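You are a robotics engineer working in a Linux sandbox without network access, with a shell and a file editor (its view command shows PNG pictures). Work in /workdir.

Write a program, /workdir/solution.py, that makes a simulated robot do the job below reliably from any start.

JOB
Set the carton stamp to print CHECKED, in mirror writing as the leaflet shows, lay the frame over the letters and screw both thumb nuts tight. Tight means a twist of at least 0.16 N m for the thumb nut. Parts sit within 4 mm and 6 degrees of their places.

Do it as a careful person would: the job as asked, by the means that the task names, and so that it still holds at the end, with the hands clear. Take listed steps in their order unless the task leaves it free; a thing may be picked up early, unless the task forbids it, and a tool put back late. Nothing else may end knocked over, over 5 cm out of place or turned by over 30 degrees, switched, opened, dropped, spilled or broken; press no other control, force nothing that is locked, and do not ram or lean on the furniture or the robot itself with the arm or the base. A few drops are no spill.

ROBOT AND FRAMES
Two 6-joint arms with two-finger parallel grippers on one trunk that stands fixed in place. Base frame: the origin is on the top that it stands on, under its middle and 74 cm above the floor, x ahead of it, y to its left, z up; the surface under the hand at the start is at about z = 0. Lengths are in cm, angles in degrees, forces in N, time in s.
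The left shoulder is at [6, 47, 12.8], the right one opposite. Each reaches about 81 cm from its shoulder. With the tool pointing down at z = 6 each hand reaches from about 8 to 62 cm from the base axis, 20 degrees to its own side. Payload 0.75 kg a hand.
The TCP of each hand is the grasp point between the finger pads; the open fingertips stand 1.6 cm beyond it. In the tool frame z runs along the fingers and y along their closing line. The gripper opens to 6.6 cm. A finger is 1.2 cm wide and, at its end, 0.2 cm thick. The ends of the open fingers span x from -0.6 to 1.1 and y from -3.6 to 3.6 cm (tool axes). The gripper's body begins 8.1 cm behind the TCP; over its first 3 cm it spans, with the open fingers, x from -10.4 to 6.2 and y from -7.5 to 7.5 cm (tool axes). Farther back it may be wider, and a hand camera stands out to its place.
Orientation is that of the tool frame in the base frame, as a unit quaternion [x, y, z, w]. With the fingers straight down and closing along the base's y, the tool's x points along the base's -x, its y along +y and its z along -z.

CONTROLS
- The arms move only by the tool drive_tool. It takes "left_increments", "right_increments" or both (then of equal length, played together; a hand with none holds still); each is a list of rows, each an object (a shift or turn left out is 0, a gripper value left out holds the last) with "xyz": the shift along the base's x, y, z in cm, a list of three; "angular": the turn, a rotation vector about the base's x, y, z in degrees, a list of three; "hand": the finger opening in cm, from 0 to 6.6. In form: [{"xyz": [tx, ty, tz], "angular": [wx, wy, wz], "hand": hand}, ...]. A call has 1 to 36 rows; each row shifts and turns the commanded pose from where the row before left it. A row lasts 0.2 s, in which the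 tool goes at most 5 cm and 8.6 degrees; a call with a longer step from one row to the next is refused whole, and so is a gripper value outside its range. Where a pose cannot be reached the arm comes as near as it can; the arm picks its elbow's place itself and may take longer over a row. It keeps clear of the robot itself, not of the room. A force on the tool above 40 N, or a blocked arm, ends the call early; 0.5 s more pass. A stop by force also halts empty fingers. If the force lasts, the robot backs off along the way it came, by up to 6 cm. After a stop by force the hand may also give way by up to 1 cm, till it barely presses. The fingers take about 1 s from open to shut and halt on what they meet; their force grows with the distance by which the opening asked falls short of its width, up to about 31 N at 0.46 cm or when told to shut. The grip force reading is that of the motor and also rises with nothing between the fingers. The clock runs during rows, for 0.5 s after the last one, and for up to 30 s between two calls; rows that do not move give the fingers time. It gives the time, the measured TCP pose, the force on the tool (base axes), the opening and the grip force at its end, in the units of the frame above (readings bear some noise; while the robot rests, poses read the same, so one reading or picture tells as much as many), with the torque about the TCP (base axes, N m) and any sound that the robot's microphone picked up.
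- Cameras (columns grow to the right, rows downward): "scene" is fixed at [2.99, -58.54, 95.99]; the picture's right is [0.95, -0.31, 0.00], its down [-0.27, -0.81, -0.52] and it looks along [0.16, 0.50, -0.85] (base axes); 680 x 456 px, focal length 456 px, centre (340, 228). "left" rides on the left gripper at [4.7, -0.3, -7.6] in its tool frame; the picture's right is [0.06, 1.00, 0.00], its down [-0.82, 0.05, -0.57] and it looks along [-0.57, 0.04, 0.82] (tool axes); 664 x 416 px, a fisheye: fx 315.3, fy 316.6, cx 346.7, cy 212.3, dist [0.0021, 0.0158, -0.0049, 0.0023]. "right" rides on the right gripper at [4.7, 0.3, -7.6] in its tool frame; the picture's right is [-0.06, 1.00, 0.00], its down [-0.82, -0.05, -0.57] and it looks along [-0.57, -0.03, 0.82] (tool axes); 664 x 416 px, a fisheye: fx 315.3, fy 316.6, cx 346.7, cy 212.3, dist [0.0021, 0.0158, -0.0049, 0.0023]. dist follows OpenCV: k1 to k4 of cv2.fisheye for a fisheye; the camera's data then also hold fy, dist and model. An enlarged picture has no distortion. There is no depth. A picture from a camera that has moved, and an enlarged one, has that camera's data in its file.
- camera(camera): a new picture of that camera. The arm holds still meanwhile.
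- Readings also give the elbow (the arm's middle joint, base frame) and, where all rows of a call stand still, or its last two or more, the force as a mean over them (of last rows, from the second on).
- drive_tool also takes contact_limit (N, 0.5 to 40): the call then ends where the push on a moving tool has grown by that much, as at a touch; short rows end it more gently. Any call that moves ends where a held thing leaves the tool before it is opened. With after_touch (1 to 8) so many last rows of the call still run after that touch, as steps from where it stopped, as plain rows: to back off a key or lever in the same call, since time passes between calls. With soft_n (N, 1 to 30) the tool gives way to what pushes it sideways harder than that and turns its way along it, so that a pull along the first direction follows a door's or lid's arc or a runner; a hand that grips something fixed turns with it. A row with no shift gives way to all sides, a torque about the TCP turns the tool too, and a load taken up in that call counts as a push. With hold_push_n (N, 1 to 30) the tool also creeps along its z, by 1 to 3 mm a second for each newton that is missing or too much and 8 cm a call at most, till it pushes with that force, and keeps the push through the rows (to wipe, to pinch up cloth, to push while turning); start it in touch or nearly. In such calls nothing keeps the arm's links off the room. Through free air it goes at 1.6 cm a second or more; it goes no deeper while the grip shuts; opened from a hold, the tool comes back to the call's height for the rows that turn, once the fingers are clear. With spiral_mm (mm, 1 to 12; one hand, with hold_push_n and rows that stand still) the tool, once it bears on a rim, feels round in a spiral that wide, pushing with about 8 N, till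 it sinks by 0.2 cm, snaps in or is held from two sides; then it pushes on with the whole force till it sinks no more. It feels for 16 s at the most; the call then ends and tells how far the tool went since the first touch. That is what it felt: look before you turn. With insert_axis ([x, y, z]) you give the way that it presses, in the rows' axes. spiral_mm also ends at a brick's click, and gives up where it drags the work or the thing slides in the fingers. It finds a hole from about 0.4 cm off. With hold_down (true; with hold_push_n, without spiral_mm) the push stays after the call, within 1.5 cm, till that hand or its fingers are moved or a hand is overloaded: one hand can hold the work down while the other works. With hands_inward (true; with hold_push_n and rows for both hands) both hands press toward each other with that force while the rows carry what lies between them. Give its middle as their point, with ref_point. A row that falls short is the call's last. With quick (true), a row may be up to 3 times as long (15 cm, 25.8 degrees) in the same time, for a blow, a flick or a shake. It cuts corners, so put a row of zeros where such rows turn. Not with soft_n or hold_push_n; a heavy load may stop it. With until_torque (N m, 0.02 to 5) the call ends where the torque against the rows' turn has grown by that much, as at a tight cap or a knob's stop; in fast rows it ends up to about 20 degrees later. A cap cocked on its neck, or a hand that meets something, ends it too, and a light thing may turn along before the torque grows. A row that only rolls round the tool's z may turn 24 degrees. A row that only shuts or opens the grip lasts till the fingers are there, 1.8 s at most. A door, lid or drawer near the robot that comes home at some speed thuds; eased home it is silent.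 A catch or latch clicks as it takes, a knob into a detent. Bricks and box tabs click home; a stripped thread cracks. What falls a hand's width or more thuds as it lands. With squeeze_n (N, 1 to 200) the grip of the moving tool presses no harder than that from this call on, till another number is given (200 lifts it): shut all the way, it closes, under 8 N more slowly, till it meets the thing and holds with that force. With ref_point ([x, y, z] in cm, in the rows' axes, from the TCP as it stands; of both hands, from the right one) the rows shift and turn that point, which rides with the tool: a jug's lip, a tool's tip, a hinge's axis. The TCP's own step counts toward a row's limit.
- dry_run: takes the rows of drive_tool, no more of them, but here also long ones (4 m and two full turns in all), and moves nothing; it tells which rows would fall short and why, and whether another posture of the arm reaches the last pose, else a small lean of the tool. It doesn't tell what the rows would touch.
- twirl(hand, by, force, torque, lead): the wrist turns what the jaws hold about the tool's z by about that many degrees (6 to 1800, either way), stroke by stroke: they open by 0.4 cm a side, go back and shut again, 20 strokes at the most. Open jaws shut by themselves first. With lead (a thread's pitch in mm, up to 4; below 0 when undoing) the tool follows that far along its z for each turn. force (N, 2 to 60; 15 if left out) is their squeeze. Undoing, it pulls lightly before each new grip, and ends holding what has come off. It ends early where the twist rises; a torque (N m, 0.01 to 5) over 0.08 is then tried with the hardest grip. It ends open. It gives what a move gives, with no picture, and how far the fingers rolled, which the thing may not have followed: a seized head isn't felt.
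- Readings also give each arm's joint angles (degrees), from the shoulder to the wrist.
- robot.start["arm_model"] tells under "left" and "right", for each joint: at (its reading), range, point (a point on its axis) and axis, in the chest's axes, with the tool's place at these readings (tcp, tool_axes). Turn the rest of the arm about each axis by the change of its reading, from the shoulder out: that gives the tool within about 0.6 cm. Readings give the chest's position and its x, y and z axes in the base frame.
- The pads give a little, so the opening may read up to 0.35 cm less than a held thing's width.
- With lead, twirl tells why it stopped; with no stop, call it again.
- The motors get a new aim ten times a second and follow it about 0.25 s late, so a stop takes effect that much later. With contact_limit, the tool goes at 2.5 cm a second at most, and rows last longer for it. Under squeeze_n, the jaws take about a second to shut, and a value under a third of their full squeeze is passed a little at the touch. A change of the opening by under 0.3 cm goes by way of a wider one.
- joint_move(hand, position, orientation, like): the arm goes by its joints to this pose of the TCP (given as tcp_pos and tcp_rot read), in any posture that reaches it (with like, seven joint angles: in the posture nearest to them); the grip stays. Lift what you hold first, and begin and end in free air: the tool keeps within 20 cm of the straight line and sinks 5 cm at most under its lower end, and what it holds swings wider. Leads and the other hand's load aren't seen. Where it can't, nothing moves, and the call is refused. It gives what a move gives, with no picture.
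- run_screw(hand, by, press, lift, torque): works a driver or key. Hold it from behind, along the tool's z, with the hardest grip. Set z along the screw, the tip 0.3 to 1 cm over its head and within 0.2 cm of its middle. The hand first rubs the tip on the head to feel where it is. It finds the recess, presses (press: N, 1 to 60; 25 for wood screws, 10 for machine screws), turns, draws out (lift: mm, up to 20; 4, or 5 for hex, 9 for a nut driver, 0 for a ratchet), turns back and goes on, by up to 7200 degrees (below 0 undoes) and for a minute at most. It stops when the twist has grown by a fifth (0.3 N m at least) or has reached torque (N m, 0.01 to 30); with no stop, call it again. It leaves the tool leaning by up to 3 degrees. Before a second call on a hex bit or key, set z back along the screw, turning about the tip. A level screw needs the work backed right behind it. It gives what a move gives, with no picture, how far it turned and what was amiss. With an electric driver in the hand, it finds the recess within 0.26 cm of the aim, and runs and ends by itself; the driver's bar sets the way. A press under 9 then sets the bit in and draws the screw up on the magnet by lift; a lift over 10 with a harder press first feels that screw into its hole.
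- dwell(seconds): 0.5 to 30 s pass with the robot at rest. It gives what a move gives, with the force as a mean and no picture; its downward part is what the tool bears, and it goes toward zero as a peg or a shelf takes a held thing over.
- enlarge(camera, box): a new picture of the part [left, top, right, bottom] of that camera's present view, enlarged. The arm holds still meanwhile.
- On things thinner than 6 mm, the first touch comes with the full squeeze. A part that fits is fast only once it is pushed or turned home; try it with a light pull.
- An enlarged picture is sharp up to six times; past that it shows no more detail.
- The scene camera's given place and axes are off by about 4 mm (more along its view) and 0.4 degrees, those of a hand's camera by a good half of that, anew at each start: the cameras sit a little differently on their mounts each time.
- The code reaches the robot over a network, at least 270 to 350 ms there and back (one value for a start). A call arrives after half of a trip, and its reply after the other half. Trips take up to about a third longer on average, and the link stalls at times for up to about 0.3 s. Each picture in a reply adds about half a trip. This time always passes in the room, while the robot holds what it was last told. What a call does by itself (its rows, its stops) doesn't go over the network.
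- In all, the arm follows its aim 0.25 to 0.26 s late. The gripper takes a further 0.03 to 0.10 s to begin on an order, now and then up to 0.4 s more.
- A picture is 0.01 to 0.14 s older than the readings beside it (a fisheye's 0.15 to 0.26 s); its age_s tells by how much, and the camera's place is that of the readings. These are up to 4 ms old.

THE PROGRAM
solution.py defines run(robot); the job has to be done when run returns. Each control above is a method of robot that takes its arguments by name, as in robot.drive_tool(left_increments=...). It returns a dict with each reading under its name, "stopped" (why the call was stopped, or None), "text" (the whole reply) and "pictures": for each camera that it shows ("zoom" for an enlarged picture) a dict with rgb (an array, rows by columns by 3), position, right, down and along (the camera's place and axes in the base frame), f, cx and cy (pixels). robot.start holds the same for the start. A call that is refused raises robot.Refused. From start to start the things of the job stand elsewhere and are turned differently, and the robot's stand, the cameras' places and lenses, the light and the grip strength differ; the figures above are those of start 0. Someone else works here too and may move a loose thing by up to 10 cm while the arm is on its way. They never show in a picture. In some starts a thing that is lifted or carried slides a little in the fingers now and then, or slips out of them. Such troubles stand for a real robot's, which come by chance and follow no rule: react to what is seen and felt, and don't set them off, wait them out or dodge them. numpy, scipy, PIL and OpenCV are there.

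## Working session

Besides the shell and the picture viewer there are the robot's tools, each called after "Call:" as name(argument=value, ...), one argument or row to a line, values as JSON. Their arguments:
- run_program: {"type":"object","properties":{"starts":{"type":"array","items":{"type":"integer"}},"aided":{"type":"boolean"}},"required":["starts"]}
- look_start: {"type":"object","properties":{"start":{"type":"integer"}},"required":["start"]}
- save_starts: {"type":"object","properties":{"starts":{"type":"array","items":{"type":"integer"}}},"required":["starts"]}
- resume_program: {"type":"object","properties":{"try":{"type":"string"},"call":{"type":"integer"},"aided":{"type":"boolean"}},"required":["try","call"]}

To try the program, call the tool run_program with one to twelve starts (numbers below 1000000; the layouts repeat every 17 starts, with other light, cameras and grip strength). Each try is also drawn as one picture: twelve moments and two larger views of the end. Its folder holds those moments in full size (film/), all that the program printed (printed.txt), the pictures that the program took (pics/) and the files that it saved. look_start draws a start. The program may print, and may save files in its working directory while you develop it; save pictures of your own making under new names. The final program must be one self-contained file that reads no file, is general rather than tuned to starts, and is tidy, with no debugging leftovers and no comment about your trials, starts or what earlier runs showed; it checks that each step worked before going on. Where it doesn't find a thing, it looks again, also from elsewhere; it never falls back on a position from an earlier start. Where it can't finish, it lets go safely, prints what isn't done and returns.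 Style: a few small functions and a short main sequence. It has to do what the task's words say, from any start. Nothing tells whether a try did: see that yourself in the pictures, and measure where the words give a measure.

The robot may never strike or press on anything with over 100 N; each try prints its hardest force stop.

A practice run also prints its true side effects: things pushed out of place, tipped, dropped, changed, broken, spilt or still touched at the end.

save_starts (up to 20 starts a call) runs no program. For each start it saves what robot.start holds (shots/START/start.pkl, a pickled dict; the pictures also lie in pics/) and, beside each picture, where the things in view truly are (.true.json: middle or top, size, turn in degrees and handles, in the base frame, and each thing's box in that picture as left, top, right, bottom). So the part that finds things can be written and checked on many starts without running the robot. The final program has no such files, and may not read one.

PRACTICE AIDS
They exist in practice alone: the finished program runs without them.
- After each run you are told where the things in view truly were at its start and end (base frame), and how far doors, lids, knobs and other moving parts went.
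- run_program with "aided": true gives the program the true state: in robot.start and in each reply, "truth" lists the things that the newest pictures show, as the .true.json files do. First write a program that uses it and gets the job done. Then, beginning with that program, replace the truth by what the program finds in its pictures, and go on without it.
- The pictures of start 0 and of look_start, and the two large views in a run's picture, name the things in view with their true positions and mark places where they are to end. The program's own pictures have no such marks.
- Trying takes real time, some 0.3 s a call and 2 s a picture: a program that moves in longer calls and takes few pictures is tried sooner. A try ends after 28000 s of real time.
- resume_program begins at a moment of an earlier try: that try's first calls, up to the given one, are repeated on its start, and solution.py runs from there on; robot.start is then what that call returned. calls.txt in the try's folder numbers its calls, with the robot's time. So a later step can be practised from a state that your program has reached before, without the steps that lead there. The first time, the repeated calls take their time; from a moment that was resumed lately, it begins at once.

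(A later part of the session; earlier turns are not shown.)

```bash
cd /workdir && ls && wc -l src/*.py && cat src/a_geometry.py src/b_shapes.py
```

```text
a1.py
a2.py
blk0.pkl
blockfit.pkl
build.py
dev.py
e1.txt
e2.txt
ed.py
err10.pkl
err13.pkl
ex1.py
ex2.py
ex3.py
ex4.py
exlib.py
g1.py
g2.py
g3.py
g4.py
g5.py
g6.py
g7.py
geo.py
kin.py
lib.py
mont.py
o1.txt
o2.txt
pics
prof
rl.py
runs
shots
solution.py
src
stampfit.pkl
start0
sv.py
sv.sh
t1.py
t10.py
t11.py
t12.py
t13.py
t14.py
t15.py
t16.py
t17.py
t2.py
t3.py
t4.py
t5.py
t6.py
t7.py
t8.py
t9.py
tr.sh
traced.txt
truth.py
v
viz.py
vw.py
x1.py
x2.py
x3.py
x4.py
   89 src/a_geometry.py
  126 src/b_shapes.py
  140 src/c_view.py
  242 src/d_arm.py
  207 src/e_scene.py
  106 src/f_plan.py
  266 src/g_job.py
 1176 total
"""Set the carton stamp to print CHECKED, lay the frame over the letters and screw both thumb nuts tight.

Lengths are in cm and angles in degrees. A pose is a 4 x 4 matrix; a small motion is a 6-vector (shift, turn).
The arm's readings are off by some degrees, so each fit is made by measuring both parts with the hand camera.
"""
import collections
import contextlib
import functools
import itertools

import cv2
import numpy as np
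from scipy.spatial.transform import Rotation

inv = np.linalg.inv
norm = np.linalg.norm


class Trouble(Exception):
    """A step has not worked."""


# ------------------------------------------------------------------ geometry

def pose(at=(0, 0, 0), turn=(0, 0, 0)):
    T = np.eye(4)
    T[:3, :3] = cv2.Rodrigues(np.radians(np.array(turn, float)))[0]
    T[:3, 3] = at
    return T


def nudge(T, motion):
    """T shifted, and turned about its own origin, in the base's axes."""
    out = pose(T[:3, 3] + motion[:3], motion[3:])
    out[:3, :3] = out[:3, :3] @ T[:3, :3]
    return out


def gap(A, B):
    """The motion that takes A to B."""
    return np.r_[B[:3, 3] - A[:3, 3], Rotation.from_matrix(B[:3, :3] @ A[:3, :3].T).as_rotvec(degrees=True)]


def raised(T, height):
    return pose((0, 0, height)) @ T


def apply(T, points):
    return points @ T[:3, :3].T + T[:3, 3]


def unit(v):
    return v / (norm(v, axis=-1, keepdims=True) + 1e-12)


def tipping(a, b):
    """The shortest turn that takes the direction a to b."""
    axis = np.cross(a, b)
    return unit(axis) * np.degrees(np.arctan2(norm(axis), np.dot(a, b)))


def spread(*sigmas):
    return np.diag(np.square(sigmas))


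def wrap(angle):
    return (angle + 180) % 360 - 180


def heading(v):
    return np.degrees(np.arctan2(v[1], v[0]))


def grid(*axes):
    return np.array(list(itertools.product(*axes)), float)


def box(x, y):
    return [(x, y), (-x, y), (-x, -y), (x, -y)]


def ring(radius, x=0.0, corners=16):
    return [(x + radius * np.cos(a), radius * np.sin(a)) for a in np.arange(corners) * 2 * np.pi / corners]


def mirrored(half):
    return half + [(x, -y) for x, y in half[::-1] if y]


# ------------------------------------------------------------------ what the things look like

# CREASE and RIM are edges that show only as a change of brightness or of hue, either way.
BLUE, WHITE, GOLD, WOOD, DARK, CREASE, RIM = range(7)
UP = np.array([0.0, 0.0, 1.0])


class Shape:
    """Coloured prisms (colour, z0, z1, outline, *holes) inside a box of the given half sizes.

    The edges are sampled at the given step; slop tells how far they may appear from their true places.
    The prisms in blank have no edges of their own and only hide others."""
    CELL = 0.04

    def __init__(self, name, half, step, slop, *prisms, blank=()):
        self.name, self.half, self.slop, self.prisms, self.solids, edges = name, np.array(half, float), slop, prisms, [], []
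        for number, (colour, z0, z1, *rings) in enumerate((*prisms, *blank)):
            rings = [np.array(r, np.float32) for r in rings]
            mask = np.zeros(np.int32(2 * self.half[1::-1] / self.CELL) + 9, np.uint8)
            cv2.fillPoly(mask, [np.int32(16 * self.cells(r)) for r in rings], 1, shift=4)
            self.solids.append((colour, z0, z1, mask))
            for k, r in enumerate(rings if number < len(prisms) else ()):
                r = r if (cv2.contourArea(r, True) > 0) == (k == 0) else r[::-1]
                sides = unit(np.cross(np.c_[np.roll(r, -1, 0) - r, 0 * r[:, 0]], UP))
                for a, b, side, before in zip(r, np.roll(r, -1, 0), sides, np.roll(sides, 1, 0)):
                    for p, q, other in (((*a, z1), (*b, z1), UP), ((*a, z0), (*b, z0), -UP), ((*a, z0), (*a, z1), before)):
                        p, q = np.array(p), np.array(q)
                        count = round(norm(q - p) / step + 0.2)
                        edges += [(*(p + (q - p) * (i + 0.5) / count), *unit(q - p), *side, *other, colour) for i in range(count)]
        edges = np.array(edges)
        inner = edges[:, :3] + 0.08 * (edges[:, 9:12] - edges[:, 6:9])
        edges = edges[(self.colour_at(inner) != edges[:, 12]) | (edges[:, 11] == 0)]
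        self.points, self.along, self.face1, self.face2 = np.split(edges[:, :12], 4, 1)
        self.colours = edges[:, 12].astype(int)
        self.corners = grid(*[(-h, h) for h in self.half])
        self.parts = [self.corners + 0.08 * np.sign(self.corners)]

    def cells(self, points):
        return (points[..., :2] + self.half[:2]) / self.CELL + 4

    def colour_at(self, points):
        column, row = np.moveaxis(np.rint(self.cells(points)).astype(int), -1, 0)
        found = np.full(row.shape, -1)
        for colour, z0, z1, mask in self.solids:
            inside = mask[row.clip(0, len(mask) - 1), column.clip(0, mask.shape[1] - 1)] > 0
            found[inside & (z0 < points[..., 2]) & (points[..., 2] < z1)] = colour
        return found

    def outline(self, T, eye, most=2000, creases=False):
        """Points where a colour of the shape ends as seen from eye, their outward normals and the colour.

        With creases, all edges of white and golden parts are given, as creases and rims."""
        rays = unit(self.points - apply(inv(T), eye))
        facing = np.array([(rays * face).sum(1) < 0 for face in (self.face1, self.face2)]).sum(0)
        colours = np.array([BLUE, CREASE, RIM, WOOD, DARK])[self.colours] if creases else self.colours
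        sharp = (colours >= CREASE) & ((self.face1 * self.face2).sum(1) < 0.5)
        keep = np.flatnonzero((facing == 1) | (facing == 2) & sharp)
        keep = keep[::len(keep) // most + 1]
        points, rays, colours = self.points[keep], rays[keep], colours[keep]
        normals = unit(np.cross(rays, self.along[keep]))
        outward = (self.face1 + self.face2)[keep]
        normals *= np.copysign(1, (normals * outward).sum(1))[:, None]
        depths = np.arange(-3, 3, 0.1)
        beside = points + 0.07 * np.where((colours >= CREASE)[:, None], outward, normals)
        met = self.colour_at(beside[:, None] + depths[:, None] * rays[:, None])
        seen = ~((met == colours[:, None]) | (met >= 0) & (depths < -0.15)).any(1)
        return apply(T, points[seen]), normals[seen] @ T[:3, :3].T, colours[seen]


def letter_block(name, half_width, *glyph):
    return Shape(name, (half_width, 1.8, 1.35), 0.1, 0.015, (WHITE, -1.35, -0.84, box(half_width, 1.8)),
                 (WHITE, -0.84, 1.06, box(half_width, 1.39)), (BLUE, 1.14, 1.355, *glyph))


BLOCKS = {block.name: block for block in (
    letter_block("D", 0.975, mirrored([(0.83, 1.15), (0.2, 1.15), (-0.16, 1.12), (-0.47, 0.95), (-0.69, 0.67), (-0.79, 0.35), (-0.82, 0)]),
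                 mirrored([(0.45, 0.77), (0.15, 0.77), (-0.06, 0.74), (-0.27, 0.6), (-0.4, 0.33), (-0.43, 0)])),
    letter_block("E", 0.82, [(0.68, 1.15), (-0.62, 1.15), (-0.62, 0.78), (0.33, 0.78), (0.33, 0.21), (-0.55, 0.21), (-0.55, -0.17),
                             (0.33, -0.17), (0.33, -0.78), (-0.67, -0.78), (-0.67, -1.15), (0.68, -1.15)]),
    letter_block("K", 0.93, [(0.79, 1.15), (0.43, 1.15), (0.43, 0.11), (-0.32, 1.15), (-0.73, 1.15), (-0.02, 0.17), (-0.79, -1.15),
                             (-0.37, -1.15), (0.21, -0.11), (0.43, -0.32), (0.43, -1.15), (0.79, -1.15)]),
    letter_block("C", 0.885, [(-0.73, 0.54), (-0.59, 0.87), (-0.36, 1.09), (-0.05, 1.16), (0.29, 1.1), (0.58, 0.85), (0.72, 0.44), (0.76, 0),
                              (0.72, -0.44), (0.58, -0.85), (0.29, -1.1), (-0.05, -1.16), (-0.36, -1.09), (-0.6, -0.85), (-0.74, -0.51),
                              (-0.46, -0.35), (-0.31, -0.67), (-0.05, -0.8), (0.22, -0.7), (0.38, -0.38), (0.42, 0), (0.38, 0.38),
                              (0.22, 0.7), (-0.05, 0.8), (-0.29, 0.68), (-0.44, 0.42)]),
    letter_block("H", 1.02, mirrored([(0.88, 1.15), (0.44, 1.15), (0.44, 0.185), (-0.44, 0.185), (-0.44, 1.15), (-0.88, 1.15)])),
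    letter_block("A", 1.06, [(0.23, 1.15), (-0.23, 1.15), (-0.93, -1.15), (-0.54, -1.15), (-0.37, -0.56), (0.37, -0.56), (0.54, -1.15), (0.93, -1.15)],
                 [(0, 0.76), (-0.3, -0.19), (0.3, -0.19)]),
    letter_block("?", 0.9, box(0.74, 1.15)))}
*LETTERS, UNREAD = BLOCKS.values()
NUT = Shape("nut", (1.25, 1.25, 0.6), 0.1, 0.03, (GOLD, -0.6, 0.6, ring(1.225, corners=32), ring(0.33)))
FRAME = Shape("frame", (11.2, 2.6, 0.2), 0.15, 0.02, (BLUE, -0.2, 0.2, box(11.2, 2.6), box(6.65, 1.53), ring(0.35, 9.95), ring(0.35, -9.95)))
FRAME.parts = [side * grid(x, y, (-0.25, 0.25)) for x, y in (((-11.3, 11.3), (1.47, 2.68)), ((6.6, 11.3), (-2.68, 2.68))) for side in (1, -1)]
WORD = "CHECKED"
STAMP_TOP, CHANNEL_END, CHANNEL_DEPTH, STUD = 9.1, 6.53, 0.6, 9.95
# The things' places, counted from the middle of the stamp's face. The word is set from its last letter on.
TYPE = [BLOCKS[letter] for letter in reversed(WORD)]
LETTER_PLACES = [pose((2 * sum(before.half[0] for before in TYPE[:k]) + block.half[0] - CHANNEL_END, 0, block.half[2] - CHANNEL_DEPTH))
                 for k, block in enumerate(TYPE)]
FRAME_PLACE, NUT_PLACES = pose((0, 0, 0.2)), [pose((x, 0, 1.0)) for x in (STUD, -STUD)]
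LEAFLET = Shape("leaflet", (21, 14.85, 0.1), 1.0, 0.2, (WHITE, -0.05, 0.05, box(21, 14.85)))
TIP = np.array([(0.75, 3.3), (0.75, 3.5), (0.17, 5.48), (-1.9, 4.2), (-0.22, 3.3)])
OPEN_TIPS = Shape("fingertips", (2, 6, 0.1), 0.05, 0.02, (DARK, -0.02, 0.02, TIP), (DARK, -0.02, 0.02, TIP * [1, -1]))

# The gripper in its tool frame: one shut finger as a stack of rectangles (z, x0, x1, y0, y1), and the body.
SECTIONS = np.array([(1.65, -0.3, 0.85, -0.05, 0.3), (-4.5, -3.2, 2.2, 0.35, 2.8), (-7.2, -3.2, 3, 0.8, 4.5)])
FINGER = np.concatenate([grid((x0, (x0 + x1) / 2, x1), (y0, y1), [z]) for z, x0, x1, y0, y1
                         in np.r_[np.linspace(*SECTIONS[:2], 10), np.linspace(*SECTIONS[1:], 4)[1:]]])
BODY = np.concatenate([grid(np.linspace(-10.4, -3, 6), (-3.5, 0, 3.5), [-8.1]), grid((-3.2, 0, 3.2), np.linspace(-7.5, 7.5, 11), (-7.2, -10)),
                       grid((4, 6.2), (-2, 0, 2), [-6.8]), grid([-11.5], (-3, 0, 3), (-9, -11, -13)), grid((-5, 5), (-5, 5), (-12, -16, -20, -24))])


@functools.cache
def stamp_shape(letters=0, framed=False):
    """The stamp's face with so many letters in it. The last letter has play, so it is no landmark."""
    face = (BLUE, 0, 0.4, *FRAME.prisms[0][3:]) if framed else (WHITE, -0.06, -0.02, box(11.5, 2.8), box(6.55, 1.89))
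    glyphs = [(BLUE, 1.89, 2.105, *[np.add(r, T[:2, 3]) for r in block.prisms[2][3:]]) for block, T in zip(TYPE[:-1][:letters], LETTER_PLACES)]
    half = CHANNEL_END if letters == len(TYPE) else sum(block.half[0] for block in TYPE[:letters])
    row = [(WHITE, -0.6, top, np.add(box(half + 0.05, y), (half - CHANNEL_END, 0))) for top, y in ((-0.01, 1.88), (1.81, 1.39))]
    return Shape("stamp", (11.5, 2.8, 2.2), 0.15, 0.035, face, *glyphs, blank=row if letters else ())


def fingers(opening):
    return [(FINGER + [0, opening / 2, 0]) * [1, side, 1] for side in (1, -1)]
```

```bash
cd /workdir && cat src/c_view.py src/d_arm.py
```

```text
# ------------------------------------------------------------------ pictures

# share: how much of the visible outline lies on edges; blue: the same for its blue part; seen: how much of it is in view.
Fit = collections.namedtuple("Fit", "shape pose covariance share blue seen")


def ramp(value, zero, one):
    return np.clip((value - zero) / (one - zero), 0, 1)


def camera_pose(picture):
    T = pose(picture["position"])
    T[:3, :3] = Rotation.from_matrix(np.stack([picture[k] for k in ("right", "down", "along")], 1)).as_matrix()
    return T


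def project(lens, camera, points):
    x, y, z = np.moveaxis(np.float32(apply(inv(camera), points)), -1, 0)
    if lens.get("model") == "fisheye":
        r = np.hypot(x, y) + 1e-9
        angle = np.arctan2(r, z)
        scale = angle * np.polyval([*lens["dist"][::-1], 1], np.minimum(angle * angle, 2)) / r
    else:
        scale = 1 / np.maximum(z, 0.5)
    return np.float32(np.stack([x * scale * lens["f"] + lens["cx"] - 0.5, y * scale * lens.get("fy", lens["f"]) + lens["cy"] - 0.5], -1))


def tones(rgb):
    """How much redder than blue each pixel is, and how bright."""
    smooth = cv2.GaussianBlur(rgb.astype(np.float32), (0, 0), 0.8) + 4
    return np.log(smooth[..., 0] / smooth[..., 2]), smooth.mean(-1)


def table_tone(rgb):
    warmth, light = tones(rgb)
    lit = light > 0.6 * np.percentile(light, 85)
    wood = lit & (abs(warmth - np.percentile(warmth[lit], 80)) < 0.15)
    return np.median(warmth[wood]), np.median(light[wood])


class View:
    """A picture split into the things' colours, and the pose of its camera. Hidden pixels are NaN."""

    def __init__(self, picture, camera, table):
        self.lens, self.camera, self.screen = picture, camera, None
        warmth, light = tones(picture["rgb"])
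        warmth, light = warmth - table[0], light / table[1]
        pale, gold = ramp(warmth, -0.08, -0.36), ramp(warmth, 0.35, 0.8)
        blue, shade = ramp(warmth, -0.52, -1.0) * ramp(light, 0.03, 0.06), -np.log(light + 0.2)
        self.maps = np.float32([blue, pale * ramp(light, 0.2, 0.7), gold, (1 - pale - gold) * ramp(light, 0.2, 0.35), shade, shade, warmth])

    @property
    def eye(self):
        return self.camera[:3, 3]

    def project(self, points):
        return project(self.lens, self.camera, points)

    def hide(self, points):
        mask = np.zeros(self.maps.shape[1:], np.uint8)
        cv2.fillConvexPoly(mask, cv2.convexHull(np.int32(self.project(points))), 1)
        self.maps[:, mask > 0] = np.nan

    def outline(self, shape, T, **options):
        """The shape's outline, but for what lies behind the screen, a (shape, pose) in the foreground."""
        points, normals, colours = shape.outline(T, self.eye, **options)
        if self.screen is None:
            return points, normals, colours
        rays = points[:, None] + np.arange(0.15, 4, 0.15)[:, None] * unit(self.eye - points)[:, None]
        seen = (self.screen[0].colour_at(apply(inv(self.screen[1]), rays)) < 0).all(1)
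        return points[seen], normals[seen], colours[seen]

    def read(self, points, colours):
        """The share of its colour at each row of points."""
        pixels, values = self.project(points), np.zeros(points.shape[:2], np.float32)
        for colour in set(colours):
            values[colours == colour] = cv2.remap(self.maps[colour], pixels[colours == colour], None, cv2.INTER_LINEAR, borderValue=np.nan)
        return values


def search(views, shape, poses, reach, step):
    """Slide each pose over the table; gives (contrast along the outline, pose) at the best shift of each."""
    shifts = grid(*[np.arange(-reach, reach + step / 2, step)] * 2, [0])
    found = []
    for T in poses:
        total, seen, count = 0, 0, 0
        for view in views:
            points, normals, colours = view.outline(shape, T, most=400 if shape.name == "stamp" else 150)
            inner, outer = (view.read((points + side * 0.7 * step * normals)[:, None] + shifts, colours) for side in (-1, 1))
            total, seen, count = total + np.nansum(inner - outer, 0), seen + np.isfinite(inner - outer).sum(0), len(points)
        score = total / (0.6 * seen + 0.4 * np.maximum(seen, min(count, 150)) + 1e-6)
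        found.append((score.max(), pose(shifts[score.argmax()]) @ T))
    return sorted(found, key=lambda f: -f[0])


def edge_offsets(view, points, normals, colours, reach):
    """How far outside each point its colour ends, the size of a pixel there, and the edge's strength (NaN if hidden)."""
    pixel = norm(points - view.eye, axis=1) / view.lens["f"]
    step = np.maximum(reach / 10, 0.6 * pixel)
    ticks = np.arange(-12.5, 13)
    profile = view.read(points[:, None] + (ticks * step[:, None])[..., None] * normals[:, None], colours)
    fall = np.nan_to_num(profile[:, :-1] - profile[:, 1:])
    fall = np.where((colours >= CREASE)[:, None], abs(fall), fall.clip(0))
    windows = np.lib.stride_tricks.sliding_window_view(fall, 5, 1)
    best = (windows @ [1, 2, 3, 2, 1] * np.exp(-(np.arange(-10, 11) / 11) ** 2)).argmax(1)
    window = windows[np.arange(len(points)), best]
    offsets = (best - 10 + window @ np.arange(-2, 3) / (window.sum(1) + 1e-6)) * step
    return offsets, pixel, window.sum(1) + 0 * profile[:, 9:17].sum(1)


def fit(view, shape, start, expected, doubt, reach):
    """Pull the shape's outline onto the picture's edges, against the covariance doubt of the expected pose."""
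    T, prior = start, inv(doubt)
    for k, reach in enumerate(reach * np.array([1, 0.7, 0.5, 0.7, 0.5, 0.35, 0.25, 0.15])):
        points, normals, colours = view.outline(shape, T, creases=k > 2 and shape.name != "stamp")
        if k <= 2 and shape.name in BLOCKS and (colours == BLUE).sum() > 60:
            points, normals, colours = (a[colours == BLUE] for a in (points, normals, colours))
        offsets, pixel, strength = edge_offsets(view, points, normals, colours, reach)
        noise = shape.slop + 0.8 * pixel
        slopes = np.c_[normals, np.radians(np.cross(points - T[:3, 3], normals))]
        motion, error = np.zeros(6), gap(T, expected)
        for width in (0.6, 0.3, 0.2, 0.15):
            misses = (offsets - slopes @ motion) / np.maximum(width * reach, noise)
            weights = np.nan_to_num(ramp(strength, 0.08, 0.35)) / (1 + misses ** 2) ** 1.5 / noise ** 2 * 30 / max(len(points), 30)
            covariance = inv(prior + slopes.T * weights @ slopes)
            motion = covariance @ (prior @ error + slopes.T * weights @ offsets)
        T = nudge(T, motion)
    seen, met = np.isfinite(strength), (strength > 0.12) & (abs(offsets) < 2 * noise)
    return Fit(shape, T, covariance, met.sum() / (seen.sum() + 10), (met & (colours == BLUE)).sum() / ((seen & (colours == BLUE)).sum() + 10), seen.mean())


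def locate(view, shape, expected, doubt, reach):
    """Fit the shape where it is expected and, if that isn't convincing, at the likeliest place within reach."""
    found = fit(view, shape, expected, expected, doubt, 0.3)
    if found.share < 0.9 and reach:
        start = search([view], shape, [nudge(expected, np.r_[np.zeros(5), yaw * reach]) for yaw in (-2, -1, 0, 1, 2)], reach, reach / 7)[0][1]
        found = max(found, fit(view, shape, start, expected, doubt, 0.3 + 0.2 * reach), key=lambda f: f.share - 0.03 * (f is not found))
    return found


# ------------------------------------------------------------------ the arms

POINT_DOWN = pose(turn=(0, 180, 0))
TRAVEL_HEIGHT = 18.0


class Thing:
    def __init__(self, shape, T, sure=False):
        self.shape, self.pose, self.sure = shape, T, sure

    @property
    def at(self):
        return self.pose[:3, 3]

    def hull(self, margin=0.0):
        return apply(self.pose, self.shape.corners + margin * np.sign(self.shape.corners))


class Alignment:
    """Kalman filter for the stamp's place and for how far each hand truly lies from its reading.

    A hand's error is a sum of smooth terms in its posture and a local term that fades away from the last picture."""
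    SIGMAS = np.repeat([(0.5, 4), (0.3, 1.3), (0.3, 1.3), (0.3, 1.3), (0.06, 0.3), (0.06, 0.3), (0.08, 0.4)], 3, axis=1).ravel()

    def __init__(self):
        self.state, self.covariance = np.zeros(87), spread(*self.SIGMAS, *self.SIGMAS, 5, 5, 20)
        self.first_stamp = None

    @property
    def stamp(self):
        x, y, yaw = self.state[84:]
        return nudge(self.first_stamp, np.array([x, y, 0, 0, 0, yaw]))

    @staticmethod
    def nearness(A, B):
        distance = norm(gap(A, B) / [10, 10, 10, 80, 80, 80])
        return 0.99 * np.exp(-0.1 * distance - distance ** 2)

    def slopes(self, arm, reading):
        out = reading[:3, 3] - arm.shoulder
        azimuth, roll = heading(out), np.radians(heading(reading[:3, 1]) - heading(out))
        terms = [1, (norm(out[:2]) - 45) / 20, out[2] / 15, (abs(azimuth) - 55) / 45, np.cos(roll), np.sin(roll), self.nearness(arm.looked_from, reading)]
        H = np.zeros((6, 87))
        H[:, 42 * arm.number:][:, :42] = np.kron(terms, np.kron(np.eye(2), pose(turn=(0, 0, azimuth))[:3, :3]))
        return H

    def error(self, arm, reading):
        return self.slopes(arm, reading) @ self.state

    def loosen(self, arm):
        """Trust the hand's place less, after a picture that didn't agree with it."""
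        local = np.arange(36, 42) + 42 * arm.number
        self.covariance[local, local] += 16 * self.SIGMAS[36:] ** 2

    def advance(self, arm, reading):
        kept, local = np.ones(87), np.arange(36, 42) + 42 * arm.number
        kept[local] = self.nearness(arm.looked_from, reading)
        self.state, self.covariance = kept * self.state, kept * self.covariance * kept[:, None]
        self.covariance[local, local] += (1 - kept[local] ** 2) * self.SIGMAS[36:] ** 2
        arm.looked_from = reading

    def measure(self, view, shape, expected, sigmas, reach=0.0):
        """Fit a thing that is expected within these sigmas and learn from it; gives its pose, or None if it doesn't fit."""
        self.advance(view.arm, view.reading)
        lever = np.eye(6)
        lever[:3, 3:] = np.cross(np.radians(np.eye(3)), expected[:3, 3] - view.reading[:3, 3]).T
        H = -lever @ self.slopes(view.arm, view.reading)
        H[[0, 1, 5], [84, 85, 86]] = shape.name == "stamp"
        doubt = H @ self.covariance @ H.T + spread(*sigmas)
        found = locate(view, shape, expected, doubt, reach)
        surprise = gap(expected, found.pose)
        if found.share < 0.45 or surprise @ inv(doubt) @ surprise > 60:
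            return None
        gain = self.covariance @ H.T @ inv(doubt)
        self.state = self.state + gain @ surprise
        self.covariance = self.covariance - gain @ (doubt - found.covariance) @ gain.T
        before = view.camera
        return view.refresh().camera @ inv(before) @ found.pose


class HandView(View):
    """A picture from a hand, without the fingers."""

    def __init__(self, arm, picture):
        self.arm, self.reading = arm, camera_pose(picture) @ inv(arm.given_mount)
        super().__init__(picture, None, arm.tone)
        self.refresh()
        for finger in fingers(arm.opening):
            self.hide(apply(self.tool, finger))

    def refresh(self):
        self.tool = self.arm.truly(self.reading)
        self.camera = self.tool @ self.arm.mount
        return self


class Arm:
    """One arm with its hand camera. Poses given to it and taken from it are true poses, as far as they are known."""
    UPPER, FORE, HAND = 30.6, 30.0, 20.0

    def __init__(self, robot, side, alignment):
        self.robot, self.side, self.alignment, self.number = robot, side, alignment, int(side == "right")
        self.shoulder = np.add(robot.start["arm_model"][side]["point"][1], robot.start["chest position"])
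        self.held, self.grip = None, None
        self.note(robot.start)
        self.looked_from, self.fisheye = self.reading, robot.start["pictures"][side]
        self.tone = table_tone(self.fisheye["rgb"])
        self.given_mount = inv(self.reading) @ camera_pose(self.fisheye)
        view, tips = View(self.fisheye, self.given_mount, self.tone), pose((0, 0, 1.6))
        seen = fit(view, OPEN_TIPS, search([view], OPEN_TIPS, [tips], 0.6, 0.1)[0][1], tips, spread(*[0.3] * 6), 0.3)
        self.mount = tips @ inv(seen.pose) @ self.given_mount

    def note(self, reply):
        self.reading, self.opening = pose(reply[self.side + "_tcp_pos"]), reply[self.side + "_grip_width"]
        self.reading[:3, :3] = Rotation.from_quat(reply[self.side + "_tcp_rot"]).as_matrix()
        self.push, self.twist = reply[self.side + "_contact_force"][2], -self.reading[:3, 2] @ reply[self.side + "_moment"]

    def truly(self, reading):
        return nudge(reading, self.alignment.error(self, reading))

    def as_read(self, T):
        return nudge(T, -self.alignment.error(self, nudge(T, -self.alignment.error(self, T))))

    @property
    def tool(self):
        return self.truly(self.reading)

    def posture(self, reading):
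        """Stretch from shoulder to wrist, the wrist's bend, and its roll as the tool's heading against the arm's."""
        wrist = reading[:3, 3] - self.HAND * reading[:3, 2] - self.shoulder
        stretch, level = norm(wrist), unit(wrist * [1, 1, 0])
        corner = np.arccos(np.clip((stretch ** 2 + self.FORE ** 2 - self.UPPER ** 2) / (2 * stretch * self.FORE), -1, 1))
        slope = np.arcsin(wrist[2] / stretch) - corner
        forearm = level * np.cos(slope) + UP * np.sin(slope)
        hinge = unit(np.cross(forearm, reading[:3, 2])) @ reading[:3, :3]
        return stretch, np.degrees(np.arccos(forearm @ reading[:3, 2])), np.degrees(np.arctan2(-hinge[0], hinge[1])), heading(wrist)

    def strain(self, T):
        """0 for an easy pose, growing toward the arm's limits, infinite beyond them."""
        stretch, bend, roll, _ = self.posture(self.as_read(T))
        if not (16 < stretch < 59 and 20 < bend < 122 and abs(roll) < 168):
            return np.inf
        return ramp(stretch, 55, 59) ** 2 + ramp(abs(roll), 145, 168) ** 2

    def leaned(self, reading):
        """The pose, with the tool leaning outward as far as it takes to reach it."""
        axis = np.cross(unit((reading[:3, 3] - self.shoulder) * [1, 1, 0]), UP)
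        for _ in range(30):
            stretch, bend, *_ = self.posture(reading)
            if stretch > 58.5 or bend > 120:
                reading = nudge(reading, np.r_[0, 0, 0, 2 * axis])
        return reading

    def unwound(self, reading):
        """A pose as place, lean and heading, the heading counted so that the wrist never rolls through its stop."""
        lean = tipping(-UP, reading[:3, 2])
        _, _, roll, azimuth = self.posture(reading)
        yaw = heading((pose(turn=-lean) @ reading)[:3, 1]) - 90
        return np.r_[reading[:3, 3], lean[:2], azimuth + roll + wrap(yaw - azimuth - roll)]

    def drive(self, motions, **options):
        for first in range(0, len(motions), 36):
            rows = [m if isinstance(m, dict) else {"xyz": m[:3].tolist(), "angular": m[3:].tolist()} for m in motions[first:first + 36]]
            reply = self.robot.drive_tool(**{self.side + "_increments": rows}, **options)
            self.note(reply)
            if self.held and (self.opening < 1.0 or "left the tool" in (reply["stopped"] or "")):
                name, self.held = self.held.shape.name, None
                raise Trouble(f"the {name} has slipped out of the fingers")
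            if reply["stopped"]:
                return reply["stopped"]

    def glide(self, *readings, step=4.0, **options):
        """Straight lines through these read poses, without correction."""
        marks, motions = [self.unwound(T) for T in (self.reading, *readings)], []
        for a, b in zip(marks, marks[1:]):
            count = int(max(norm(b[:3] - a[:3]) / step, norm(b[3:] - a[3:]) / 7.5)) + 1
            poses = [pose(m[:3], (*m[3:5], 0)) @ pose(turn=(0, 0, m[5])) for m in np.linspace(a, b, count + 1)]
            motions += [gap(A, B) for A, B in zip(poses, poses[1:])] + [{}]
        stopped = self.drive(motions[:-1], **options)
        if stopped:
            raise Trouble(f"the {self.side} arm was stopped: {stopped}")

    def travel(self, T, settle=0.5, level=False):
        """Rise, cross the table above everything on it and come down to T. With level, a mere turn is made on the spot."""
        goal = self.as_read(T)
        height = max(TRAVEL_HEIGHT, goal[2, 3])
        if norm(gap(self.reading, goal)[:2]) > 2.5 or norm(gap(self.reading, goal)[3:]) > 20 and not level:
            if self.reading[2, 3] < TRAVEL_HEIGHT - 2:
                self.glide(self.leaned(raised(self.reading, TRAVEL_HEIGHT + 0.5 - self.reading[2, 3])), step=3)
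            self.glide(self.leaned(raised(goal, height - goal[2, 3])))
        if settle:
            self.move(T, settle)

    def move(self, T, within=0.1):
        """Go straight to T and correct till the hand is there or bears on something."""
        goal, lag = self.as_read(T), np.zeros(6)
        for _ in range(6):
            before, miss = self.reading, gap(self.reading, goal)
            if norm(miss[:2]) < within and abs(miss[2]) < 0.08 + within and norm(miss[3:]) < 0.4 + 3 * within:
                return
            if norm(miss[:3]) < 1.5:
                miss[:3] = np.clip(miss[:3], -2 - lag[:3], 2 - lag[:3])
            self.glide(nudge(before, miss), step=2, **({"contact_limit": 20} if -4 < miss[2] < -0.8 else {}))
            lag += miss - gap(before, self.reading)
            if self.push > 8:
                self.glide(raised(self.reading, 0.25))
                if self.reading[2, 3] > goal[2, 3] + 0.7:
                    raise Trouble("something is in the hand's way")
                return

    def open(self, width):
        self.held = None
        self.drive([{"hand": width}])

    def close(self, squeeze=200):
        self.drive([{"hand": 0}], squeeze_n=squeeze)

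    def roll(self, angle, step, pitch=0.0, **options):
        """Turn clockwise about the tool's axis, advancing by pitch with each full turn."""
        rows = int(np.ceil(abs(angle) / step))
        return self.drive([np.kron([pitch / 360, 1], self.reading[:3, 2]) * angle / rows] * rows, **options)

    def press(self, force, rows, way=-UP, **options):
        """Creep along this true direction till the hand pushes with that force."""
        way = self.reading[:3, :3] @ self.tool[:3, :3].T @ way
        return self.drive([{}] * rows, hold_push_n=force, insert_axis=way.tolist(), **options)

    def look(self, points=None, least=110):
        """A picture from this hand; enlarged about the points, if there are any."""
        if points is None:
            picture = self.robot.camera(camera=self.side)["pictures"][self.side]
        else:
            height, width = self.fisheye["rgb"].shape[:2]
            pixels = project(self.fisheye, self.tool @ self.mount, points).clip(0, (width, height))
            size = np.clip(np.ptp(pixels, axis=0).max(), least, height - 2)
            corner = ((pixels.min(0) + pixels.max(0) - size) / 2).clip(0, (width - size, height - size))
            picture = self.robot.enlarge(camera=self.side, box=np.int32([*corner, *corner + size]).tolist())["pictures"]["zoom"]
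        view = HandView(self, picture)
        self.reading = view.reading
        return view
```

```bash
cd /workdir && cat src/e_scene.py
```

```text
# ------------------------------------------------------------------ finding the things

UPRIGHT = (0, 0, 0)
LYING = ((0, 90, 0), (0, -90, 0), (102, 0, 0), (-102, 0, 0), (180, 0, 0))
SIDES = {"left": 1, "right": -1}
# Places (x, y on the arm's own side, heading) from which a hand surveys the table, and others for a second look.
STATIONS = ([(22, 6, 0), (37, 9, 0), (45, 24, 0), (30, 24, 0), (15, 22, 0), (1, 22, 0)],
            [(8, 6, 60), (28, 4, 90), (40, 14, 120), (44, 36, 0), (27, 38, 0), (9, 26, 150)])


def resting(shape, at, turn, yaw):
    """The shape's pose when it rests on the point at, turned over by turn and then about the vertical."""
    T = pose(turn=(0, 0, yaw)) @ pose(turn=turn)
    return pose(at - UP * (shape.points @ T[2, :3]).min()) @ T


def plan_view(view, colour, middle, steps):
    """A level square of points about middle, and the share of the colour at each."""
    points = np.stack(np.broadcast_arrays(steps, steps[:, None], 0), -1) + middle
    return points, view.read(points, np.full(len(steps), colour))


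def blobs(view, colour, level, height, areas):
    """Middles of the patches of this colour, taken to lie at that height, with an area (cm2) in the given range."""
    steps = np.arange(-0.9, 0.9, 0.006) * (view.eye[2] - height)
    points, shares = plan_view(view, colour, np.r_[view.eye[:2], height], steps)
    _, _, stats, middles = cv2.connectedComponentsWithStats(cv2.morphologyEx(np.uint8(shares > level), cv2.MORPH_CLOSE, np.ones((3, 3))))
    return [points[int(row + 0.5), int(column + 0.5)] for size, (column, row) in zip(stats[1:, 4], middles[1:])
            if areas[0] < size * (steps[1] - steps[0]) ** 2 < areas[1]]


@functools.cache
def template(block, yaw):
    points = np.stack(np.broadcast_arrays(np.arange(-16, 17) / 10, np.arange(-16, 17)[:, None] / 10, 1.3), -1)
    return cv2.GaussianBlur(np.float32(block.colour_at(apply(pose(turn=(0, 0, -yaw)), points)) == BLUE), (0, 0), 0.7)


def read_letter(view, top):
    """The upright block whose letter best matches the picture about the point top; its share is how well it does."""
    points, blue = plan_view(view, BLUE, top, np.arange(-26, 27) / 10)
    tries = []
    for block, yaw in itertools.product(LETTERS, range(0, 360, 6)):
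        _, match, _, (column, row) = cv2.minMaxLoc(cv2.matchTemplate(np.nan_to_num(blue), template(block, yaw), cv2.TM_CCOEFF_NORMED))
        tries.append((match, block, pose(points[row + 16, column + 16] - block.half * UP, (0, 0, yaw))))
    match, block, T = max(tries, key=lambda t: t[0])
    return fit(view, block, T, T, spread(1, 1, 0.5, 3, 3, 8), 0.3)._replace(share=match)


def recognise(view, at, shape, turns, reach, yaw_step):
    """The best fit of the shape, resting near the point at in any of the turns."""
    tries = [search([view], shape, [resting(shape, at, turn, yaw) for yaw in range(0, 360, yaw_step)], reach, reach / 5)[0] for turn in turns]
    fits = [fit(view, shape, T, T, spread(1, 1, 0.5, 3, 3, 10), 0.45 * reach) for score, T in tries if score > 0.2]
    return max(fits, key=lambda found: found.share, default=None)


# How loose things are found: the colour, level, height and areas of their patches, how to fit them there, and the least share.
KINDS = (((BLUE, 0.12, 2.7, (0.3, 5)), read_letter, 0.72),
         ((GOLD, 0.4, 0.8, (2, 14)), lambda view, at: recognise(view, at * [1, 1, 0], NUT, [UPRIGHT], 0.8, 360), 0.6),
         ((BLUE, 0.5, 1.8, (35, 120)), lambda view, at: recognise(view, at * [1, 1, 0] + UP, FRAME, [UPRIGHT], 2.5, 5), 0.55),
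         ((WHITE, 0.6, 1.8, (2.5, 25)), lambda view, at: recognise(view, at * [1, 1, 0], UNREAD, LYING, 0.9, 15), 0.6))


def upright(T):
    return T[2, 2] > 0.9


class Scene:
    """What is known of the table: the stamp, the leaflet, the loose things and the things already in place."""

    def __init__(self, robot):
        self.robot, self.alignment = robot, Alignment()
        self.arms = [Arm(robot, side, self.alignment) for side in ("right", "left")]
        self.views, self.loose, self.placed, self.taken = [], [], [], []
        self.leaflet = self.frame_rest = self.busy = None

    @property
    def stamp(self):
        return self.alignment.stamp

    @property
    def landmark(self):
        names = [thing.shape.name for thing in self.placed]
        return stamp_shape(sum(name in BLOCKS for name in names), FRAME.name in names)

    def use(self, arm):
        """Park the other arm before this one works."""
        if self.busy not in (None, arm):
            self.busy.travel(pose((24, 42 * SIDES[self.busy.side], 26)) @ POINT_DOWN, settle=0)
        self.busy = arm
        return arm

    def tour(self, stations):
        views = []
        for arm in self.arms:
            arm.open(6.6)
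            for x, y, yaw in stations:
                self.use(arm).travel(pose((x, y * SIDES[arm.side], 31), (0, 0, -yaw * SIDES[arm.side])) @ POINT_DOWN, settle=0)
                views.append(arm.look())
        return views

    def survey(self, stations):
        views = self.tour(stations)
        self.views += views
        if self.alignment.first_stamp is None:
            views = self.views
            if not self.find_stamp():
                return False
            self.find_leaflet()
        self.scan(views)
        return True

    def find_stamp(self):
        tries = [(*search([view], stamp_shape(), [pose(at, (0, 0, yaw)) for yaw in range(-180, 0, 5)], 2, 0.4)[0], view)
                 for view in self.views for at in blobs(view, WOOD, 0.5, STAMP_TOP, (25, 80))]
        for score, T, view in sorted(tries, key=lambda t: -t[0])[:3]:
            self.alignment.first_stamp = T
            if score > 0.3 and self.sight_stamp(view, 1.5):
                for other in sorted(self.views, key=lambda v: norm(v.eye - T[:3, 3])):
                    self.sight_stamp(other.refresh(), 3)
                return True
        self.alignment.first_stamp = None
        return False

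    def sight_stamp(self, view, reach):
        """Bring the hand's place and the stamp's into agreement."""
        for thing in self.placed:
            if thing.shape is NUT:
                view.hide(apply(self.stamp, thing.hull(0.1)))
        return self.alignment.measure(view, self.landmark, self.stamp, (0.02, 0.02, 0.02, 0.1, 0.1, 0.1), reach) is not None

    def find_leaflet(self):
        views = [view.refresh() for view in self.views if view.eye[0] > 20]
        poses = [resting(LEAFLET, np.array([x, y, 0]), (63, 0, 0), yaw) for x, y, yaw in grid((48, 64), (-24, -8, 8), range(-118, -60, 7))]
        _, T = search(views, LEAFLET, poses, 8, 1.15)[0]
        _, self.leaflet = search(views, LEAFLET, [nudge(T, np.r_[np.zeros(5), yaw]) for yaw in range(-6, 7, 2)], 2, 0.5)[0]

    def fixtures(self):
        """Boxes (pose, half sizes, rounding) of what stands fast: the stamp in its stand, the leaflet and the robot's own feet."""
        foot = raised(self.stamp, -STAMP_TOP)
        boxes = [(foot, half, 0) for half in ((12.1, 3.6, 8.3), (11.5, 2.8, STAMP_TOP), (12.5, 4.3, 0.4), (14.8, 1.2, 0.8))]
        boxes += [(self.stamp @ pose(T[:3, 3] / [1, 1, 2]), (0, 0, 0.7), 0.3) for T in NUT_PLACES]
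        boxes += [(self.leaflet @ pose((0, 0, -2)), (21.3, 15, 2.3), 0), (pose(), (0, 0, 1.5), 4.6), (pose((0, 0, 4), (0, -25, 0)), (0, 0, 60), 2.6)]
        return boxes + [(pose(arm.shoulder * [1, 1, 0]), (0, 0, 12), 8) for arm in self.arms]

    def obstacles(self, but=None):
        things = [(thing.pose, thing.shape.half + (thing.shape is FRAME) * np.array([0, 1.4, 0]), 0) for thing in self.loose if thing is not but]
        return self.fixtures() + things + [(self.stamp @ thing.pose, thing.shape.half, 0) for thing in self.placed]

    def scan(self, views):
        """Add the loose things that these pictures show and that are not yet known."""
        fixtures = self.fixtures() + [(self.stamp, (11.5, 2.8, 3), 0)]
        for patches, identify, least in KINDS:
            seeds = [(view, at) for view in views for at in blobs(view.refresh(), *patches)
                     if clearance(np.linspace(at, view.eye, 60), fixtures) > 0 and -10 < at[0] < 66 and abs(at[1]) < 58]
            seeds.sort(key=lambda seed: norm(seed[1] - seed[0].eye))
            while seeds:
                at, reach = seeds[0][1], np.sqrt(patches[3][1]).clip(2.5, 7)
                group, seeds = ([seed for seed in seeds if (norm(seed[1] - at) < reach) == same] for same in (True, False))
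                if clearance(at[None], [(thing.pose, thing.shape.half, 0) for thing in self.loose]) > 0.8:
                    fits = [found for found in itertools.starmap(identify, group[:3]) if found and found.share > least and found.seen > 0.7]
                    self.loose += [Thing(found.shape, found.pose) for found in sorted(fits, key=lambda f: -f.share * f.seen ** 0.5)[:1]]

    def inspect(self, arm, thing):
        """Measure a loose thing from close by. If it isn't there as expected, take stock of what is."""
        shape, reach = thing.shape, 2.0 if thing.shape is FRAME else 1.4
        view = arm.look(thing.hull(1.2))
        poses = [nudge(thing.pose, np.r_[np.zeros(5), yaw]) for yaw in ((0,) if shape is NUT and upright(thing.pose) else range(-12, 13, 3))]
        start = search([view], shape, poses, reach, reach / 10)[0][1]
        found = fit(view, shape, start, start, spread(1, 1, 0.7, 4, 4, 1 if len(poses) == 1 else 8), 0.4)
        if found.share < 0.5 or shape.name in BLOCKS and upright(found.pose) and (found.blue < 0.7 or shape is UNREAD):
            self.loose = [other for other in self.loose if other is not thing and (other.sure or norm(other.at - thing.at) > 4)]
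            self.scan([arm.look()])
            raise Trouble(f"the {shape.name} is not where it was seen")
        tilt = tipping(found.pose[:3, 2], UP)
        level = nudge(found.pose, np.r_[0, 0, 0, tilt])
        levelled = self.alignment.measure(view, shape, level, (3, 3, 3, 0.3, 0.3, 30)) if norm(tilt) < 4 else None
        thing.pose, thing.sure = found.pose if levelled is None else levelled, True

    def look_around(self, at):
        """Look at this part of the table from two sides."""
        arm = self.use(min(self.arms, key=lambda arm: norm(at - arm.shoulder) - 15 * (arm is self.busy)))
        arm.open(6.6)
        out = (at - arm.shoulder) * [1, 1, 0]
        for turn in (-45, 45):
            tool = pose(arm.shoulder * [1, 1, 0] + unit(out) * np.clip(norm(out) - 3, 22, 48) + 25 * UP, (0, 0, heading(out) + turn)) @ POINT_DOWN
            if clearance(apply(tool, BODY), self.fixtures()) > 2:
                arm.travel(tool, settle=0)
                self.views.append(arm.look())
                self.scan(self.views[-1:])


def bare(views, at, unseen):
    """Whether each point of the table about at shows as wood in one of the views; hidden points count as unseen."""
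    points = np.array([(*point, 0) for radius in (1, 2, 3) for point in ring(radius)]) + at
    wood = [np.nan_to_num(view.read(points[None], np.array([WOOD]))[0], nan=unseen) for view in views]
    return np.max(wood, axis=0).min() > 0.5


def clearance(points, boxes):
    """How far the points stay from the boxes."""
    least = np.inf
    for T, half, rounding in boxes:
        out = np.maximum(abs((points - T[:3, 3]) @ T[:3, :3]) - half, 0)
        least = min(least, np.sqrt((out * out).sum(1).min()) - rounding)
    return least
```

```bash
cd /workdir && cat src/f_plan.py
```

```text
# ------------------------------------------------------------------ choosing grips and resting places

# hand: the tool's pose in the thing's frame; regrips: how often the thing must be set down before it can go to its place.
Grip = collections.namedtuple("Grip", "hand opening cost regrips")
Pick = collections.namedtuple("Pick", "cost arm grip direct total")
LOOK_BACK = 7.0
REGRIP_COST = 5.0


def backed(tool, distance):
    return tool @ pose((0, 0, -distance))


def grips(shape):
    def grip(yaw, lean, side, pinch, opening, regrips, cost=0.0):
        hand = pose(turn=(0, 0, yaw)) @ POINT_DOWN @ pose(turn=(0, lean, 0)) @ pose(turn=(side, 0, 0)) @ pose(np.negative(pinch))
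        return Grip(hand, opening, cost + abs(side) / 10 + (not regrips) * abs(lean) / 10, regrips)

    if shape is FRAME:
        return [grip(yaw, 0, 0, (0.28, 0, depth), 6.6, 0, depth - 1.2) for yaw in (0, 180) for depth in (1.2, 1.5)]
    if shape is NUT:
        return [grip(yaw, lean, 0, (0.1, 0, 1.3), 3.8, int(abs(lean) > 15)) for yaw in range(0, 360, 20) for lean in (0, 15, -15, 25, -25)]
    leans = (0, 10, 20, 30, 40, 50, 60, 75, 90, 105, 130, 140, 180)
    return [grip(yaw, way * lean, side, (0.28, 0, 1.25), 3.3 if yaw % 180 else 4.2, (yaw % 180 + abs(side) > 0 or lean > 10) + (lean > 55) + (lean > 145))
            for yaw in (0, 90, 180, 270) for lean in leans for way in (1, -1) for side in (0, 15, -15)
            if (way > 0 or lean % 180) and (lean < 100 or yaw % 180)]


def equivalents(shape, T):
    """The poses in which the shape looks the same as in T."""
    step = 20 if shape is NUT else 180 if shape in (FRAME, BLOCKS["H"]) else 360
    return [T @ pose(turn=(0, 0, yaw)) for yaw in range(0, 360, step)]


def easiest(arm, hand, goals):
    return min((arm.strain(T @ hand) + arm.strain(raised(T, 4) @ hand), k) for k, T in enumerate(goals))


class Planner:
    """Finds the next move that brings a thing toward its place, setting it down on the way where that is needed."""

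    def __init__(self, scene, thing, place):
        self.scene, self.shape, self.obstacles = scene, thing.shape, scene.obstacles(but=thing)
        goals, self.options = equivalents(thing.shape, scene.stamp @ place), []
        for arm, grip in itertools.product(scene.arms, grips(thing.shape)):
            ahead = REGRIP_COST * grip.regrips or min(easiest(arm, grip.hand, goals)[0], REGRIP_COST)
            self.options.append(Pick(grip.cost + ahead, arm, grip, ahead < REGRIP_COST, None))
        self.options.sort(key=lambda option: option.cost)

    def effort(self, arm, tool, opening, floor):
        """How awkward it is to bring the hand to this pose along its own axis; infinite if it can't be done."""
        if tool[2, 2] > -0.55:
            return np.inf
        cost = arm.strain(tool) + arm.strain(backed(tool, LOOK_BACK)) + 4 * (1 + tool[2, 2])
        for points, least, ample, lowest in ((np.concatenate(fingers(opening)), 0.25, 1.0, 0.03), (BODY, 0.8, 3.0, 0.9)):
            if cost < np.inf:
                swept = apply(tool, np.concatenate([points - back * UP for back in (0, 2, 4, LOOK_BACK)]))
                room = clearance(swept, self.obstacles)
                cost += 4 * ramp(room, ample, least) ** 2 if room > least and swept[:, 2].min() > floor + lowest else np.inf
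        return cost

    def cost(self, plan, T):
        floor = min((self.shape.points @ T[2, :3]).min() + T[2, 3], 0.7)
        return plan.cost + self.effort(plan.arm, T @ plan.grip.hand, plan.grip.opening, floor)

    def pick(self, T, bound=np.inf):
        """The best way to pick the thing up from the pose T, or None if there is none that costs less than bound."""
        best = None
        for option in self.options:
            if option.cost >= bound:
                break
            cost = self.cost(option, T)
            if cost < bound:
                best, bound = option._replace(total=cost), cost
        return best

    def spots(self, arm):
        """Bare places on the table that this arm and the one that goes on can reach, the roomiest first."""
        takers, spots = {option.arm for option in self.options if option.direct}, []
        for at in grid(range(5, 54, 3), range(-42, 43, 3), [0]):
            near = {other for other in self.scene.arms if 24 < norm((at - other.shoulder)[:2]) < 56}
            room = clearance(at[None], self.obstacles + self.scene.taken) if arm in near and near & takers else 0
            if room > 4.5 and bare(self.scene.views, at, 0):
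                spots.append((norm(at - self.scene.stamp[:3, 3]) / 5 - min(room, 10), at))
        return [at for _, at in sorted(spots, key=lambda spot: spot[0])]

    def rest(self, arm, opening):
        """Where to set the held thing down so that it goes on most easily; it may be let go a little tilted."""
        hand, best, bound = inv(arm.grip), None, np.inf
        if self.shape is FRAME:
            return (self.scene.frame_rest,) * 2
        turns = [turn for turn in (UPRIGHT, *LYING[:4] * (self.shape.name in BLOCKS)) if (pose(turn=turn) @ hand)[2, 2] < -0.35]
        for turn, at, yaw in itertools.product(turns, self.spots(arm)[:40], range(0, 360, 30)):
            if bound < (0.2 if turn == UPRIGHT else REGRIP_COST + 2):
                break
            T = resting(self.shape, at, turn, yaw)
            upright_tool = tipping((T @ hand)[:3, 2], -UP)
            tilted = nudge(T, np.r_[0, 0, 0, unit(upright_tool) * np.clip(norm(upright_tool) - 32, 0, 16)])
            tilted = raised(tilted, -apply(tilted, self.shape.points)[:, 2].min())
            cost = self.effort(arm, tilted @ hand, opening, -0.3)
            onward = self.pick(T, bound - cost) if cost < bound else None
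            if onward:
                best, bound = (tilted, T), cost + onward.total
        return best
```

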